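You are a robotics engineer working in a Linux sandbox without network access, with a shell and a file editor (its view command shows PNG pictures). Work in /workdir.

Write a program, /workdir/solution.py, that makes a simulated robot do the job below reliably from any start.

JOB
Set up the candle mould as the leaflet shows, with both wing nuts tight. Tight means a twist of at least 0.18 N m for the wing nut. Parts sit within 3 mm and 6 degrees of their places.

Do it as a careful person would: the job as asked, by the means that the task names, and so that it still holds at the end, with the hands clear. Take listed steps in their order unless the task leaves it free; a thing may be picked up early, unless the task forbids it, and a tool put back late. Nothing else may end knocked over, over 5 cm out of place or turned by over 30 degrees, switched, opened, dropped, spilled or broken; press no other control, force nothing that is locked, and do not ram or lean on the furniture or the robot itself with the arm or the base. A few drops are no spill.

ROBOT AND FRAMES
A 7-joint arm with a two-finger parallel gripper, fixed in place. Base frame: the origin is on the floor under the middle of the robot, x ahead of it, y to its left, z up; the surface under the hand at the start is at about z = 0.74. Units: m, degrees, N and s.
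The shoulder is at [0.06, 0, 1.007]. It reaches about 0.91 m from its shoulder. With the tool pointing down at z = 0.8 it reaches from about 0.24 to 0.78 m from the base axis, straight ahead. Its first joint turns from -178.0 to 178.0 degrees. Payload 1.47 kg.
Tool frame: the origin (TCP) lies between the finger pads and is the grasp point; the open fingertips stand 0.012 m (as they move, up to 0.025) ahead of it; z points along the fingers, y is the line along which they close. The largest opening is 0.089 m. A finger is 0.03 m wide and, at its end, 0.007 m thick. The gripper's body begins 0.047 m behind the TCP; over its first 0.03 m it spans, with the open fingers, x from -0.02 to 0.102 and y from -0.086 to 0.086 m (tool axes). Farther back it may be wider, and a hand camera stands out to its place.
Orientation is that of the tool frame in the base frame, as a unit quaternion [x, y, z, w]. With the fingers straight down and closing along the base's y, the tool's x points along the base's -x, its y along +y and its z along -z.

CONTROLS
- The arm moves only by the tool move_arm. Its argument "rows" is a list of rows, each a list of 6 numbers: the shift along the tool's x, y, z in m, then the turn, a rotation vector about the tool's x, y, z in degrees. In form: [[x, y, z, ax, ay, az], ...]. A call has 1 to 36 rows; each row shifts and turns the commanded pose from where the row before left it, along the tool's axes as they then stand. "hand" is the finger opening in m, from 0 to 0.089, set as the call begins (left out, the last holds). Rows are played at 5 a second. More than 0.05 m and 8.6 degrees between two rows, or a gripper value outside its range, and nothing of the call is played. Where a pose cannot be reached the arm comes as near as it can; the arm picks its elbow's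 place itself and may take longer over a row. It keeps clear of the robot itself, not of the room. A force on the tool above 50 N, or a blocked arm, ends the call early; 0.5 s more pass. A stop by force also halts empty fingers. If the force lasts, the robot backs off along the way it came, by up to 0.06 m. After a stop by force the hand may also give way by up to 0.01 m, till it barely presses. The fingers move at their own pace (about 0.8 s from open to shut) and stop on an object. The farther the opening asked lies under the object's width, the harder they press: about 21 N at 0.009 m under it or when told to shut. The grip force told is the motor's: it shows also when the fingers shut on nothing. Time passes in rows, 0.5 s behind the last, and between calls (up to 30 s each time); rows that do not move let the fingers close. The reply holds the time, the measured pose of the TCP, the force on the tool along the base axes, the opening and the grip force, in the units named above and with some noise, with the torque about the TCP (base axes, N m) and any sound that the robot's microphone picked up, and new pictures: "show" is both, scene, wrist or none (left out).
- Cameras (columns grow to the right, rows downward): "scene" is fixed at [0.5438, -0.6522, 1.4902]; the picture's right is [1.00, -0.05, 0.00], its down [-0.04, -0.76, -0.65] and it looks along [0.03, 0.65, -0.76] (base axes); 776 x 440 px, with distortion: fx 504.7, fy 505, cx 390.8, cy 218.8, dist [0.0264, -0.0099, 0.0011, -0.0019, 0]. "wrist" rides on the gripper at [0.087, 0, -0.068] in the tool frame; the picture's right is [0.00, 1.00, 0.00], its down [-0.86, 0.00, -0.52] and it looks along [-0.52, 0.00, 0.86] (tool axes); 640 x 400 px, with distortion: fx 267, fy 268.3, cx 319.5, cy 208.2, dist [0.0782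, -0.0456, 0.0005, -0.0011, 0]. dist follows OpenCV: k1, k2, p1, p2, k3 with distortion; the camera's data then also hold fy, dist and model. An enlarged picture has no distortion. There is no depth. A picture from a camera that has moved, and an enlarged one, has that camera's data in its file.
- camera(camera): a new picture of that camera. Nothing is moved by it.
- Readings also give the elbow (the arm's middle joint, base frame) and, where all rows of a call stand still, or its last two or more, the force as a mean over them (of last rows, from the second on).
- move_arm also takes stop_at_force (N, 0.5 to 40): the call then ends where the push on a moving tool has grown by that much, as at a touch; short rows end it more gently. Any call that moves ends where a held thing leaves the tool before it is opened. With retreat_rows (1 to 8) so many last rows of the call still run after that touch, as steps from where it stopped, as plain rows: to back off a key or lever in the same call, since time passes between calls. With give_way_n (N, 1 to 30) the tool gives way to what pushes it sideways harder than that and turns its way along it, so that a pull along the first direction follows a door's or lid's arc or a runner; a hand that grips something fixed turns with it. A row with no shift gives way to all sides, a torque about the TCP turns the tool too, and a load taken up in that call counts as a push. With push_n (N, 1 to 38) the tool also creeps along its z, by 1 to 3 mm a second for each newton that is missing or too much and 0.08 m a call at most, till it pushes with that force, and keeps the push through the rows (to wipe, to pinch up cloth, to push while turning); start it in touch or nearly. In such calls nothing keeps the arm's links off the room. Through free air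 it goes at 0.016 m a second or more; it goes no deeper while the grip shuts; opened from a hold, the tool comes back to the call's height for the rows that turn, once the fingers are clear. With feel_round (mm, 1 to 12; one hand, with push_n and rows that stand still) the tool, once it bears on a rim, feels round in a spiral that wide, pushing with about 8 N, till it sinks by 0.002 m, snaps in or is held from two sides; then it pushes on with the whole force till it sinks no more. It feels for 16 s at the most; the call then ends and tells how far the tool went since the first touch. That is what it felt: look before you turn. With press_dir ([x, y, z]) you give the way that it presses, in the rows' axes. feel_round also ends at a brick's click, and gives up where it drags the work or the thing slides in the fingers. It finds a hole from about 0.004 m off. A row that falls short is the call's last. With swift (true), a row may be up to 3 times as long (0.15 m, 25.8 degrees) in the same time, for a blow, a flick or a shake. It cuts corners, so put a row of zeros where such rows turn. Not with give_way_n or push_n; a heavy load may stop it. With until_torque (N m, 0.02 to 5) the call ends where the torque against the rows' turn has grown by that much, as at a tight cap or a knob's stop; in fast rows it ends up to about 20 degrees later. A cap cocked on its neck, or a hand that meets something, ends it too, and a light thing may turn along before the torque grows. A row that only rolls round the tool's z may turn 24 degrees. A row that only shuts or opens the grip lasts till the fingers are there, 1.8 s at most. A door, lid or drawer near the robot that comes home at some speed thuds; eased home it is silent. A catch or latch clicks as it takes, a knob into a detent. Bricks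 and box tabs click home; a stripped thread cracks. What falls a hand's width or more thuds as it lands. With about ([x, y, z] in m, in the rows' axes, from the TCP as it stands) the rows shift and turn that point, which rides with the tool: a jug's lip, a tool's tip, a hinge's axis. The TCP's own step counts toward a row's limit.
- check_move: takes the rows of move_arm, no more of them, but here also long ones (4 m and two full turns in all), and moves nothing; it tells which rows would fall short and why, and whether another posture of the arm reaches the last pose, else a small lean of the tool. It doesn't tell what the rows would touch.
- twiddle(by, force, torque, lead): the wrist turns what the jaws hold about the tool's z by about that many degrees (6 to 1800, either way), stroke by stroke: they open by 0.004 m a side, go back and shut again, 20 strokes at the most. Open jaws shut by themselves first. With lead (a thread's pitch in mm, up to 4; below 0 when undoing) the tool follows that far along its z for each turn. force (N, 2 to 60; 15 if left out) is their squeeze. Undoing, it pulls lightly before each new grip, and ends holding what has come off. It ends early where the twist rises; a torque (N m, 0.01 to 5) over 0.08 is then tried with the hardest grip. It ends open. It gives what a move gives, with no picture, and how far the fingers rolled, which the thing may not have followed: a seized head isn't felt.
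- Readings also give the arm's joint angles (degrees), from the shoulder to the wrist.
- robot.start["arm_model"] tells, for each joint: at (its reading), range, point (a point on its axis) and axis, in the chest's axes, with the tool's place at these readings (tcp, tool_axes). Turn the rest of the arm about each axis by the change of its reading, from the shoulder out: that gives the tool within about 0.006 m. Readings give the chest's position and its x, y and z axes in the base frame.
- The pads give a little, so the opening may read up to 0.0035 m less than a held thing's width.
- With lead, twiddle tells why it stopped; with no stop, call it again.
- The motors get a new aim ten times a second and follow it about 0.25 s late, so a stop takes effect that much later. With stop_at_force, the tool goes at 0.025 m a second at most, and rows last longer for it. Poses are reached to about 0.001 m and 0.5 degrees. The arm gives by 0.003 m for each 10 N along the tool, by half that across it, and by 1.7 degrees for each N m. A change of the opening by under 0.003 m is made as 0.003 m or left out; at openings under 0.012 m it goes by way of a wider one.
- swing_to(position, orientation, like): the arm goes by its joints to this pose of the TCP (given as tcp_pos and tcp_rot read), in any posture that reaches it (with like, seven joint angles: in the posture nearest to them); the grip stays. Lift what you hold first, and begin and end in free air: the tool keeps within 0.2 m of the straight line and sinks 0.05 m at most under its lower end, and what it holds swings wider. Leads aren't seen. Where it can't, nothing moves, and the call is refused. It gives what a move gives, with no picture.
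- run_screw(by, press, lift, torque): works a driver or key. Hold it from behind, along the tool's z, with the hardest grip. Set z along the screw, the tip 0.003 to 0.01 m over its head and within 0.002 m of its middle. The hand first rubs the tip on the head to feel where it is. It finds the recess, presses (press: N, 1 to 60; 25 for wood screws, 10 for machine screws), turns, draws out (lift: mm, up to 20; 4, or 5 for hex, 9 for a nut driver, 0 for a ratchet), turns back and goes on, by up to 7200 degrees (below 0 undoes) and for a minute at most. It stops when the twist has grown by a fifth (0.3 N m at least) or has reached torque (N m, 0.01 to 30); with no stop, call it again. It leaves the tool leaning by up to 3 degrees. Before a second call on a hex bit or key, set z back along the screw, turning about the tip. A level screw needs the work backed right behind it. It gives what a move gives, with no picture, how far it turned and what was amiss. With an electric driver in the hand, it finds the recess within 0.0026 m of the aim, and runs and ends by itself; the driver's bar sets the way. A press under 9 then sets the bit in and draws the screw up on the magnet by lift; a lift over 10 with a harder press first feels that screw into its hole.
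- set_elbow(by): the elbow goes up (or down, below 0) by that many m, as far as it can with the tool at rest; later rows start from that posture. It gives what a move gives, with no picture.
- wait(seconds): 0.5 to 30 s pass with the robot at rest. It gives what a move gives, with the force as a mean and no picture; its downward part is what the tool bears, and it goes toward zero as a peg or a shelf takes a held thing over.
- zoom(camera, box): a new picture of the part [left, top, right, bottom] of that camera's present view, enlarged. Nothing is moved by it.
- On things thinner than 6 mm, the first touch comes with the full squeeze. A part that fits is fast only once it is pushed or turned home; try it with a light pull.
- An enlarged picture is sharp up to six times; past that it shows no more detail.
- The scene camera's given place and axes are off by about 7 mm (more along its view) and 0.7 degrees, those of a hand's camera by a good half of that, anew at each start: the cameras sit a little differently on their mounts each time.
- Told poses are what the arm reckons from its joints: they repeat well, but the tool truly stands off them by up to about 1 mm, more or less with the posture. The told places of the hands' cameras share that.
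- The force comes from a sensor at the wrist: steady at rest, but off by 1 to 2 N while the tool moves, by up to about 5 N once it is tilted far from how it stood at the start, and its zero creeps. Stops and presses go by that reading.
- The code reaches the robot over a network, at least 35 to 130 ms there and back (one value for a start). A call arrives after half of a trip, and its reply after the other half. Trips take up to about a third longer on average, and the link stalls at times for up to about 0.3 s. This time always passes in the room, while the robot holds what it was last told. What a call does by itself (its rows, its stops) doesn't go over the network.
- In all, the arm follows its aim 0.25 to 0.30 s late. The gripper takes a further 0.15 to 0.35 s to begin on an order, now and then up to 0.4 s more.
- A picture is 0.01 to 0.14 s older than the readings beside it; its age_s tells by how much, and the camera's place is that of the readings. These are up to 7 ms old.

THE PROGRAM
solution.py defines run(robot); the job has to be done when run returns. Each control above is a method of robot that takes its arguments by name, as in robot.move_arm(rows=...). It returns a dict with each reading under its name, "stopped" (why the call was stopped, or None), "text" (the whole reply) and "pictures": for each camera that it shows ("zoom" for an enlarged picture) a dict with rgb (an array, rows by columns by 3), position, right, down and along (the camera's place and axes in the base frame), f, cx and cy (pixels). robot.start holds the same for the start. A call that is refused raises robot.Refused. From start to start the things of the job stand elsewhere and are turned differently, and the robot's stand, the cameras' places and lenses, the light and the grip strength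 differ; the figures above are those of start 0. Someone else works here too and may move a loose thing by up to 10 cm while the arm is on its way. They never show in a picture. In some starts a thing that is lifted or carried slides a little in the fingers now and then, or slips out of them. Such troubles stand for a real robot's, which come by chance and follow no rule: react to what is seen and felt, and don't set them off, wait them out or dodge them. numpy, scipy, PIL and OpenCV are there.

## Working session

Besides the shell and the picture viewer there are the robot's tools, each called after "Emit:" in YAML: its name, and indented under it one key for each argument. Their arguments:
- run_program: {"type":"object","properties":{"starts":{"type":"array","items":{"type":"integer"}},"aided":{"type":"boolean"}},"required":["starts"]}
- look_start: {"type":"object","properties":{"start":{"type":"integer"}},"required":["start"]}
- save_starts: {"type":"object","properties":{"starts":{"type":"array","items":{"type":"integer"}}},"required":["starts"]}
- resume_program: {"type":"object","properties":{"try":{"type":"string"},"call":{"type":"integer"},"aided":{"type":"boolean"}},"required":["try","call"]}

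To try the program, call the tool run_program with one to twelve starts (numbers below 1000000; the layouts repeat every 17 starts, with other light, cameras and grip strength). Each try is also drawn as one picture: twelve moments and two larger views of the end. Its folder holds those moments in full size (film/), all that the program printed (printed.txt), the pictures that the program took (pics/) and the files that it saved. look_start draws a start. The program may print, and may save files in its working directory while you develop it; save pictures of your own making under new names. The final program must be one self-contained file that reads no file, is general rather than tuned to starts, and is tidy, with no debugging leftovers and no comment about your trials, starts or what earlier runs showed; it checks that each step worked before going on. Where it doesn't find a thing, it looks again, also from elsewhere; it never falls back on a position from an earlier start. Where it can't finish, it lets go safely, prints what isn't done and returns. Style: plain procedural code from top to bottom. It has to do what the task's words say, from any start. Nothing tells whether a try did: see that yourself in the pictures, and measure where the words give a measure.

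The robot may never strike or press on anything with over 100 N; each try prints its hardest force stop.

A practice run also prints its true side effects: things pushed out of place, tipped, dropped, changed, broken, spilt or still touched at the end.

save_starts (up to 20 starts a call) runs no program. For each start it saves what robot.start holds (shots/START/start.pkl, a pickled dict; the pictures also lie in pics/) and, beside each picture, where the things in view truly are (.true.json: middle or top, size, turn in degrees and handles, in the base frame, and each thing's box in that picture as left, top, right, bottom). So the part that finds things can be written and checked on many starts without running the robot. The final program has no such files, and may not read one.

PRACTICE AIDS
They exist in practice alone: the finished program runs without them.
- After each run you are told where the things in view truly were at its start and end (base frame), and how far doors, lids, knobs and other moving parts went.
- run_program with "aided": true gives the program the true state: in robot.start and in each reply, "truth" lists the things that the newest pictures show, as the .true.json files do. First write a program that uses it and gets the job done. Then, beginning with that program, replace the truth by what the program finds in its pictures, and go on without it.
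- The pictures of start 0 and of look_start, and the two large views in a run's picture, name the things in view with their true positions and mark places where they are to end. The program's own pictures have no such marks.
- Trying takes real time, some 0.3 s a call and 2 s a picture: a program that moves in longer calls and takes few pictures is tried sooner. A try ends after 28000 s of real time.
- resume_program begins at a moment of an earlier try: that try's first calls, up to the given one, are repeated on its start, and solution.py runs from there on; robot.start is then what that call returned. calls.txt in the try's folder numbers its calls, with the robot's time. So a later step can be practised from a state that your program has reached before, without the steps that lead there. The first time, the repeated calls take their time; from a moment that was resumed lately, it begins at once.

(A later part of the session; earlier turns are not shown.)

Emit:
run_program:
  starts: [111,112,113,114,115,116,117,118]
  aided: true

```text
start 111: the program ran to its end; ended at 36 s after 27 calls; force stops 0; side effects: none; picture: runs/016_start111/film.png
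truly, at the start (base frame, m): round seal middle [0.605, -0.363, 0.752], turned -160.0 degrees; round mould tube middle [0.86, 0.285, 0.78], turned -125.0 degrees; wick pin middle [0.64, 0.304, 0.797], turned 65.0 degrees; square seal middle [0.48, -0.039, 0.752], turned 75.0 degrees; square mould tube middle [0.632, 0.436, 0.78], turned 44.0 degrees; wick pin middle [0.619, 0.258, 0.797], turned 65.0 degrees; six-sided seal middle [0.731, -0.142, 0.752], turned -126.0 degrees; six-sided mould tube middle [0.417, 0.115, 0.78], turned 143.0 degrees; wick pin middle [0.597, 0.213, 0.797], turned 65.0 degrees; wick bridge middle [0.715, 0.177, 0.747], turned 84.0 degrees; wing nut middle [0.497, -0.197, 0.748], turned -102.0 degrees; wing nut middle [0.569, -0.18, 0.748], turned 101.0 degrees; mould base middle [0.605, 0.0, 0.81], turned -90.0 degrees
truly, at the end (base frame, m): round seal middle [0.605, -0.363, 0.752], turned -160.0 degrees; round mould tube middle [0.86, 0.285, 0.78], turned -125.0 degrees; wick pin middle [0.64, 0.304, 0.797], turned 65.0 degrees; square seal middle [0.48, -0.039, 0.752], turned 75.0 degrees; square mould tube middle [0.632, 0.436, 0.78], turned 44.0 degrees; wick pin middle [0.619, 0.258, 0.797], turned 65.0 degrees; six-sided seal middle [0.731, -0.142, 0.752], turned -126.0 degrees; six-sided mould tube middle [0.417, 0.115, 0.78], turned 143.0 degrees; wick pin middle [0.597, 0.213, 0.797], turned 65.0 degrees; wick bridge middle [0.715, 0.177, 0.747], turned 84.0 degrees; wing nut middle [0.497, -0.197, 0.748], turned -102.0 degrees; wing nut middle [0.569, -0.18, 0.748], turned 101.0 degrees; mould base middle [0.605, 0.0, 0.81], turned -90.0 degrees; pin block middle [0.619, 0.258, 0.748], turned -115.0 degrees; leaflet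 middle [0.948, -0.081, 0.873], turned -96.0 degrees

start 112: the program ran to its end; ended at 37 s after 27 calls; force stops 0; side effects: none; picture: runs/016_start112/film.png
truly, at the start (base frame, m): round seal middle [0.609, -0.274, 0.752], turned -108.0 degrees; round mould tube middle [0.691, 0.397, 0.78], turned 61.0 degrees; wick pin middle [0.546, 0.373, 0.797], turned 114.0 degrees; square seal middle [0.489, -0.196, 0.752], turned -123.0 degrees; square mould tube middle [0.448, 0.114, 0.78], turned -16.0 degrees; wick pin middle [0.566, 0.328, 0.797], turned 114.0 degrees; six-sided seal middle [0.717, -0.191, 0.752], turned -37.0 degrees; six-sided mould tube middle [0.873, 0.355, 0.78], turned 171.0 degrees; wick pin middle [0.586, 0.282, 0.797], turned 114.0 degrees; wick bridge middle [0.736, 0.006, 0.747], turned 78.0 degrees; wing nut middle [0.509, -0.117, 0.748], turned -35.0 degrees; wing nut middle [0.478, 0.047, 0.748], turned 111.0 degrees; mould base middle [0.605, 0.05, 0.81], turned -90.0 degrees
truly, at the end (base frame, m): round seal middle [0.609, -0.274, 0.752], turned -108.0 degrees; round mould tube middle [0.691, 0.397, 0.78], turned 61.0 degrees; wick pin middle [0.546, 0.373, 0.797], turned 114.0 degrees; square seal middle [0.489, -0.196, 0.752], turned -123.0 degrees; square mould tube middle [0.448, 0.114, 0.78], turned -16.0 degrees; wick pin middle [0.566, 0.328, 0.797], turned 114.0 degrees; six-sided seal middle [0.717, -0.191, 0.752], turned -37.0 degrees; six-sided mould tube middle [0.873, 0.355, 0.78], turned 171.0 degrees; wick pin middle [0.586, 0.282, 0.797], turned 114.0 degrees; wick bridge middle [0.736, 0.006, 0.747], turned 78.0 degrees; wing nut middle [0.509, -0.117, 0.748], turned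 -35.0 degrees; wing nut middle [0.478, 0.047, 0.748], turned 111.0 degrees; mould base middle [0.605, 0.05, 0.81], turned -90.0 degrees; leaflet middle [0.917, -0.033, 0.873], turned -82.0 degrees; pin block middle [0.566, 0.328, 0.748], turned -66.0 degrees

start 113: the program ran to its end; ended at 35 s after 27 calls; force stops 0; side effects: none; picture: runs/016_start113/film.png
truly, at the start (base frame, m): round seal middle [0.608, -0.394, 0.752], turned -19.0 degrees; round mould tube middle [0.738, 0.256, 0.78], turned -22.0 degrees; wick pin middle [0.55, 0.287, 0.797], turned 123.0 degrees; square seal middle [0.707, -0.144, 0.752], turned 41.0 degrees; square mould tube middle [0.68, 0.349, 0.78], turned -16.0 degrees; wick pin middle [0.577, 0.246, 0.797], turned 123.0 degrees; six-sided seal middle [0.402, -0.264, 0.752], turned -93.0 degrees; six-sided mould tube middle [0.851, 0.288, 0.78], turned 123.0 degrees; wick pin middle [0.605, 0.204, 0.797], turned 123.0 degrees; wick bridge middle [0.727, 0.041, 0.747], turned -80.0 degrees; wing nut middle [0.488, -0.114, 0.748], turned -26.0 degrees; wing nut middle [0.596, -0.203, 0.748], turned -84.0 degrees
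truly, at the end (base frame, m): round seal middle [0.608, -0.394, 0.752], turned -19.0 degrees; round mould tube middle [0.738, 0.256, 0.78], turned -22.0 degrees; wick pin middle [0.55, 0.287, 0.797], turned 123.0 degrees; square seal middle [0.707, -0.144, 0.752], turned 41.0 degrees; square mould tube middle [0.68, 0.349, 0.78], turned -16.0 degrees; wick pin middle [0.577, 0.246, 0.797], turned 123.0 degrees; six-sided seal middle [0.402, -0.264, 0.752], turned -93.0 degrees; six-sided mould tube middle [0.851, 0.288, 0.78], turned 123.0 degrees; wick pin middle [0.605, 0.204, 0.797], turned 123.0 degrees; wick bridge middle [0.727, 0.041, 0.747], turned -80.0 degrees; wing nut middle [0.488, -0.114, 0.748], turned -26.0 degrees; wing nut middle [0.596, -0.203, 0.748], turned -84.0 degrees; mould base middle [0.605, 0.0, 0.81], turned -90.0 degrees; leaflet middle [0.89, -0.009, 0.873], turned -94.0 degrees; pin block middle [0.577, 0.246, 0.748], turned -57.0 degrees

start 114: the program ran to its end; ended at 38 s after 27 calls; force stops 0; side effects: none; picture: runs/016_start114/film.png
truly, at the start (base frame, m): round seal middle [0.584, -0.136, 0.752], turned -123.0 degrees; round mould tube middle [0.789, 0.08, 0.78], turned 107.0 degrees; wick pin middle [0.638, 0.525, 0.797], turned 85.0 degrees; square seal middle [0.661, -0.01, 0.752], turned -12.0 degrees; square mould tube middle [0.534, 0.427, 0.78], turned 0.0 degrees; wick pin middle [0.634, 0.476, 0.797], turned 85.0 degrees; six-sided seal middle [0.735, -0.127, 0.752], turned -58.0 degrees; six-sided mould tube middle [0.461, 0.218, 0.78], turned -121.0 degrees; wick pin middle [0.63, 0.426, 0.797], turned 85.0 degrees; wick bridge middle [0.696, 0.233, 0.747], turned -80.0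 degrees; wing nut middle [0.417, 0.146, 0.748], turned -154.0 degrees; wing nut middle [0.426, -0.002, 0.748], turned -42.0 degrees; mould base middle [0.605, 0.2, 0.81], turned -90.0 degrees
truly, at the end (base frame, m): round seal middle [0.584, -0.136, 0.752], turned -123.0 degrees; round mould tube middle [0.789, 0.08, 0.78], turned 107.0 degrees; wick pin middle [0.638, 0.525, 0.797], turned 85.0 degrees; square seal middle [0.661, -0.01, 0.752], turned -12.0 degrees; square mould tube middle [0.534, 0.427, 0.78], turned 0.0 degrees; wick pin middle [0.634, 0.476, 0.797], turned 85.0 degrees; six-sided seal middle [0.735, -0.127, 0.752], turned -58.0 degrees; six-sided mould tube middle [0.461, 0.218, 0.78], turned -121.0 degrees; wick pin middle [0.63, 0.426, 0.797], turned 85.0 degrees; wick bridge middle [0.696, 0.233, 0.747], turned -80.0 degrees; wing nut middle [0.417, 0.146, 0.748], turned -154.0 degrees; wing nut middle [0.426, -0.002, 0.748], turned -42.0 degrees; mould base middle [0.605, 0.2, 0.81], turned -90.0 degrees; pin block middle [0.634, 0.476, 0.748], turned -95.0 degrees; leaflet middle [0.952, 0.27, 0.873], turned -94.0 degrees

start 115: the program ran to its end; ended at 36 s after 27 calls; force stops 0; side effects: none; picture: runs/016_start115/film.png
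truly, at the start (base frame, m): round seal middle [0.624, -0.34, 0.752], turned -105.0 degrees; round mould tube middle [0.764, 0.312, 0.78], turned -8.0 degrees; wick pin middle [0.561, 0.423, 0.797], turned 82.0 degrees; square seal middle [0.509, 0.135, 0.752], turned -47.0 degrees; square mould tube middle [0.819, 0.418, 0.78], turned 26.0 degrees; wick pin middle [0.554, 0.373, 0.797], turned 82.0 degrees; six-sided seal middle [0.481, 0.056, 0.752], turned -7.0 degrees; six-sided mould tube middle [0.744, 0.133, 0.78], turned 8.0 degrees; wick pin middle [0.547, 0.324, 0.797], turned 82.0 degrees; wick bridge middle [0.753, -0.109, 0.747], turned 58.0 degrees; wing nut middle [0.476, -0.091, 0.748], turned 137.0 degrees; wing nut middle [0.599, -0.166, 0.748], turned 40.0 degrees; mould base middle [0.605, 0.1, 0.81], turned -90.0 degrees; pin block middle [0.554, 0.373, 0.748], turned -98.0 degrees
truly, at the end (base frame, m): round seal middle [0.624, -0.34, 0.752], turned -105.0 degrees; round mould tube middle [0.764, 0.312, 0.78], turned -8.0 degrees; wick pin middle [0.561, 0.423, 0.797], turned 82.0 degrees; square seal middle [0.509, 0.135, 0.752], turned -47.0 degrees; square mould tube middle [0.819, 0.418, 0.78], turned 26.0 degrees; wick pin middle [0.554, 0.373, 0.797], turned 82.0 degrees; six-sided seal middle [0.481, 0.056, 0.752], turned -7.0 degrees; six-sided mould tube middle [0.744, 0.133, 0.78], turned 8.0 degrees; wick pin middle [0.547, 0.324, 0.797], turned 82.0 degrees; wick bridge middle [0.753, -0.109, 0.747], turned 58.0 degrees; wing nut middle [0.476, -0.091, 0.748], turned 137.0 degrees; wing nut middle [0.599, -0.166, 0.748], turned 40.0 degrees; mould base middle [0.605, 0.1, 0.81], turned -90.0 degrees; pin block middle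 [0.554, 0.373, 0.748], turned -98.0 degrees; leaflet middle [0.957, 0.142, 0.873], turned -93.0 degrees

start 116: the program ran to its end; ended at 36 s after 27 calls; force stops 0; side effects: none; picture: runs/016_start116/film.png
truly, at the start (base frame, m): round seal middle [0.58, -0.3, 0.752], turned -164.0 degrees; round mould tube middle [0.655, 0.342, 0.78], turned 164.0 degrees; wick pin middle [0.497, 0.195, 0.797], turned 61.0 degrees; square seal middle [0.489, 0.01, 0.752], turned -18.0 degrees; square mould tube middle [0.572, 0.183, 0.78], turned -168.0 degrees; wick pin middle [0.473, 0.152, 0.797], turned 61.0 degrees; six-sided seal middle [0.661, -0.261, 0.752], turned 36.0 degrees; six-sided mould tube middle [0.662, 0.189, 0.78], turned -120.0 degrees; wick pin middle [0.449, 0.108, 0.797], turned 61.0 degrees; wick bridge middle [0.716, -0.048, 0.747], turned -98.0 degrees; wing nut middle [0.367, -0.275, 0.748], turned -18.0 degrees; wing nut middle [0.491, -0.46, 0.748], turned -151.0 degrees; mould base middle [0.605, -0.05, 0.81], turned -90.0 degrees
truly, at the end (base frame, m): round seal middle [0.58, -0.3, 0.752], turned -164.0 degrees; round mould tube middle [0.655, 0.342, 0.78], turned 164.0 degrees; wick pin middle [0.497, 0.195, 0.797], turned 61.0 degrees; square seal middle [0.489, 0.01, 0.752], turned -18.0 degrees; square mould tube middle [0.572, 0.183, 0.78], turned -168.0 degrees; wick pin middle [0.473, 0.152, 0.797], turned 61.0 degrees; six-sided seal middle [0.661, -0.261, 0.752], turned 36.0 degrees; six-sided mould tube middle [0.662, 0.189, 0.78], turned -120.0 degrees; wick pin middle [0.449, 0.108, 0.797], turned 61.0 degrees; wick bridge middle [0.716, -0.048, 0.747], turned -98.0 degrees; wing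 nut middle [0.367, -0.275, 0.748], turned -18.0 degrees; wing nut middle [0.491, -0.46, 0.748], turned -151.0 degrees; mould base middle [0.605, -0.05, 0.81], turned -90.0 degrees; leaflet middle [0.889, -0.11, 0.873], turned -97.0 degrees; pin block middle [0.473, 0.152, 0.748], turned -119.0 degrees

start 117: the program ran to its end; ended at 37 s after 27 calls; force stops 0; side effects: none; picture: runs/016_start117/film.png
truly, at the start (base frame, m): round seal middle [0.642, -0.325, 0.752], turned -39.0 degrees; round mould tube middle [0.501, 0.32, 0.78], turned 92.0 degrees; wick pin middle [0.582, 0.335, 0.797], turned 112.0 degrees; square seal middle [0.461, 0.001, 0.752], turned 13.0 degrees; square mould tube middle [0.437, 0.208, 0.78], turned 29.0 degrees; wick pin middle [0.601, 0.288, 0.797], turned 112.0 degrees; six-sided seal middle [0.504, -0.144, 0.752], turned -169.0 degrees; six-sided mould tube middle [0.723, 0.187, 0.78], turned 94.0 degrees; wick pin middle [0.62, 0.242, 0.797], turned 112.0 degrees; wick bridge middle [0.728, -0.01, 0.747], turned -89.0 degrees; wing nut middle [0.799, -0.071, 0.748], turned -49.0 degrees; wing nut middle [0.605, -0.246, 0.748], turned 45.0 degrees; mould base middle [0.605, 0.05, 0.81], turned -90.0 degrees
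truly, at the end (base frame, m): round seal middle [0.642, -0.325, 0.752], turned -39.0 degrees; round mould tube middle [0.501, 0.32, 0.78], turned 92.0 degrees; wick pin middle [0.582, 0.335, 0.797], turned 112.0 degrees; square seal middle [0.461, 0.001, 0.752], turned 13.0 degrees; square mould tube middle [0.437, 0.208, 0.78], turned 29.0 degrees; wick pin middle [0.601, 0.288, 0.797], turned 112.0 degrees; six-sided seal middle [0.504, -0.144, 0.752], turned -169.0 degrees; six-sided mould tube middle [0.723, 0.187, 0.78], turned 94.0 degrees; wick pin middle [0.62, 0.242, 0.797], turned 112.0 degrees; wick bridge middle [0.728, -0.01, 0.747], turned -89.0 degrees; wing nut middle [0.799, -0.071, 0.748], turned -49.0 degrees; wing nut middle [0.605, -0.246, 0.748], turned 45.0 degrees; mould base middle [0.605, 0.05, 0.81], turned -90.0 degrees; pin block middle [0.601, 0.288, 0.748], turned -68.0 degrees; leaflet middle [0.95, -0.068, 0.873], turned -89.0 degrees

start 118: the program ran to its end; ended at 37 s after 27 calls; force stops 0; side effects: none; picture: runs/016_start118/film.png
truly, at the start (base frame, m): round seal middle [0.764, -0.012, 0.752], turned 136.0 degrees; round mould tube middle [0.782, 0.379, 0.78], turned 99.0 degrees; wick pin middle [0.612, 0.35, 0.797], turned 73.0 degrees; square seal middle [0.636, -0.338, 0.752], turned -86.0 degrees; square mould tube middle [0.572, 0.476, 0.78], turned 104.0 degrees; wick pin middle [0.598, 0.302, 0.797], turned 73.0 degrees; six-sided seal middle [0.661, -0.148, 0.752], turned -79.0 degrees; six-sided mould tube middle [0.759, 0.2, 0.78], turned -38.0 degrees; wick pin middle [0.583, 0.254, 0.797], turned 73.0 degrees; wick bridge middle [0.48, 0.103, 0.747], turned 100.0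 degrees; wing nut middle [0.549, -0.121, 0.748], turned -151.0 degrees; wing nut middle [0.712, -0.225, 0.748], turned -110.0 degrees; mould base middle [0.605, 0.05, 0.81], turned -90.0 degrees; pin block middle [0.598, 0.302, 0.748], turned -107.0 degrees
truly, at the end (base frame, m): round seal middle [0.764, -0.012, 0.752], turned 136.0 degrees; round mould tube middle [0.782, 0.379, 0.78], turned 99.0 degrees; wick pin middle [0.612, 0.35, 0.797], turned 73.0 degrees; square seal middle [0.636, -0.338, 0.752], turned -86.0 degrees; square mould tube middle [0.572, 0.476, 0.78], turned 104.0 degrees; wick pin middle [0.598, 0.302, 0.797], turned 73.0 degrees; six-sided seal middle [0.661, -0.148, 0.752], turned -79.0 degrees; six-sided mould tube middle [0.759, 0.2, 0.78], turned -38.0 degrees; wick pin middle [0.583, 0.254, 0.797], turned 73.0 degrees; wick bridge middle [0.48, 0.103, 0.747], turned 100.0 degrees; wing nut middle [0.549, -0.121, 0.748], turned -151.0 degrees; wing nut middle [0.712, -0.225, 0.748], turned -110.0 degrees; mould base middle [0.605, 0.05, 0.81], turned -90.0 degrees; pin block middle [0.598, 0.302, 0.748], turned -107.0 degrees; leaflet middle [0.949, 0.045, 0.873], turned -89.0 degrees
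```

```bash
cd /workdir; mkdir -p data; for d in runs/015_* runs/016_*; do s=${d##*start}; cp $d/pics.pkl data/$s.pkl; done; du -sh data; python3 - <<'E'
import pickle,cv2,numpy as np
P=pickle.load(open('data/113.pkl','rb'))[:-1]
ims=[c['rgb'][:,:,::-1] for c in P]
cv2.imwrite('m.png',np.vstack([np.hstack(ims[i:i+3]) for i in range(0,12,3)]))
E
```

```text
149M	data
```

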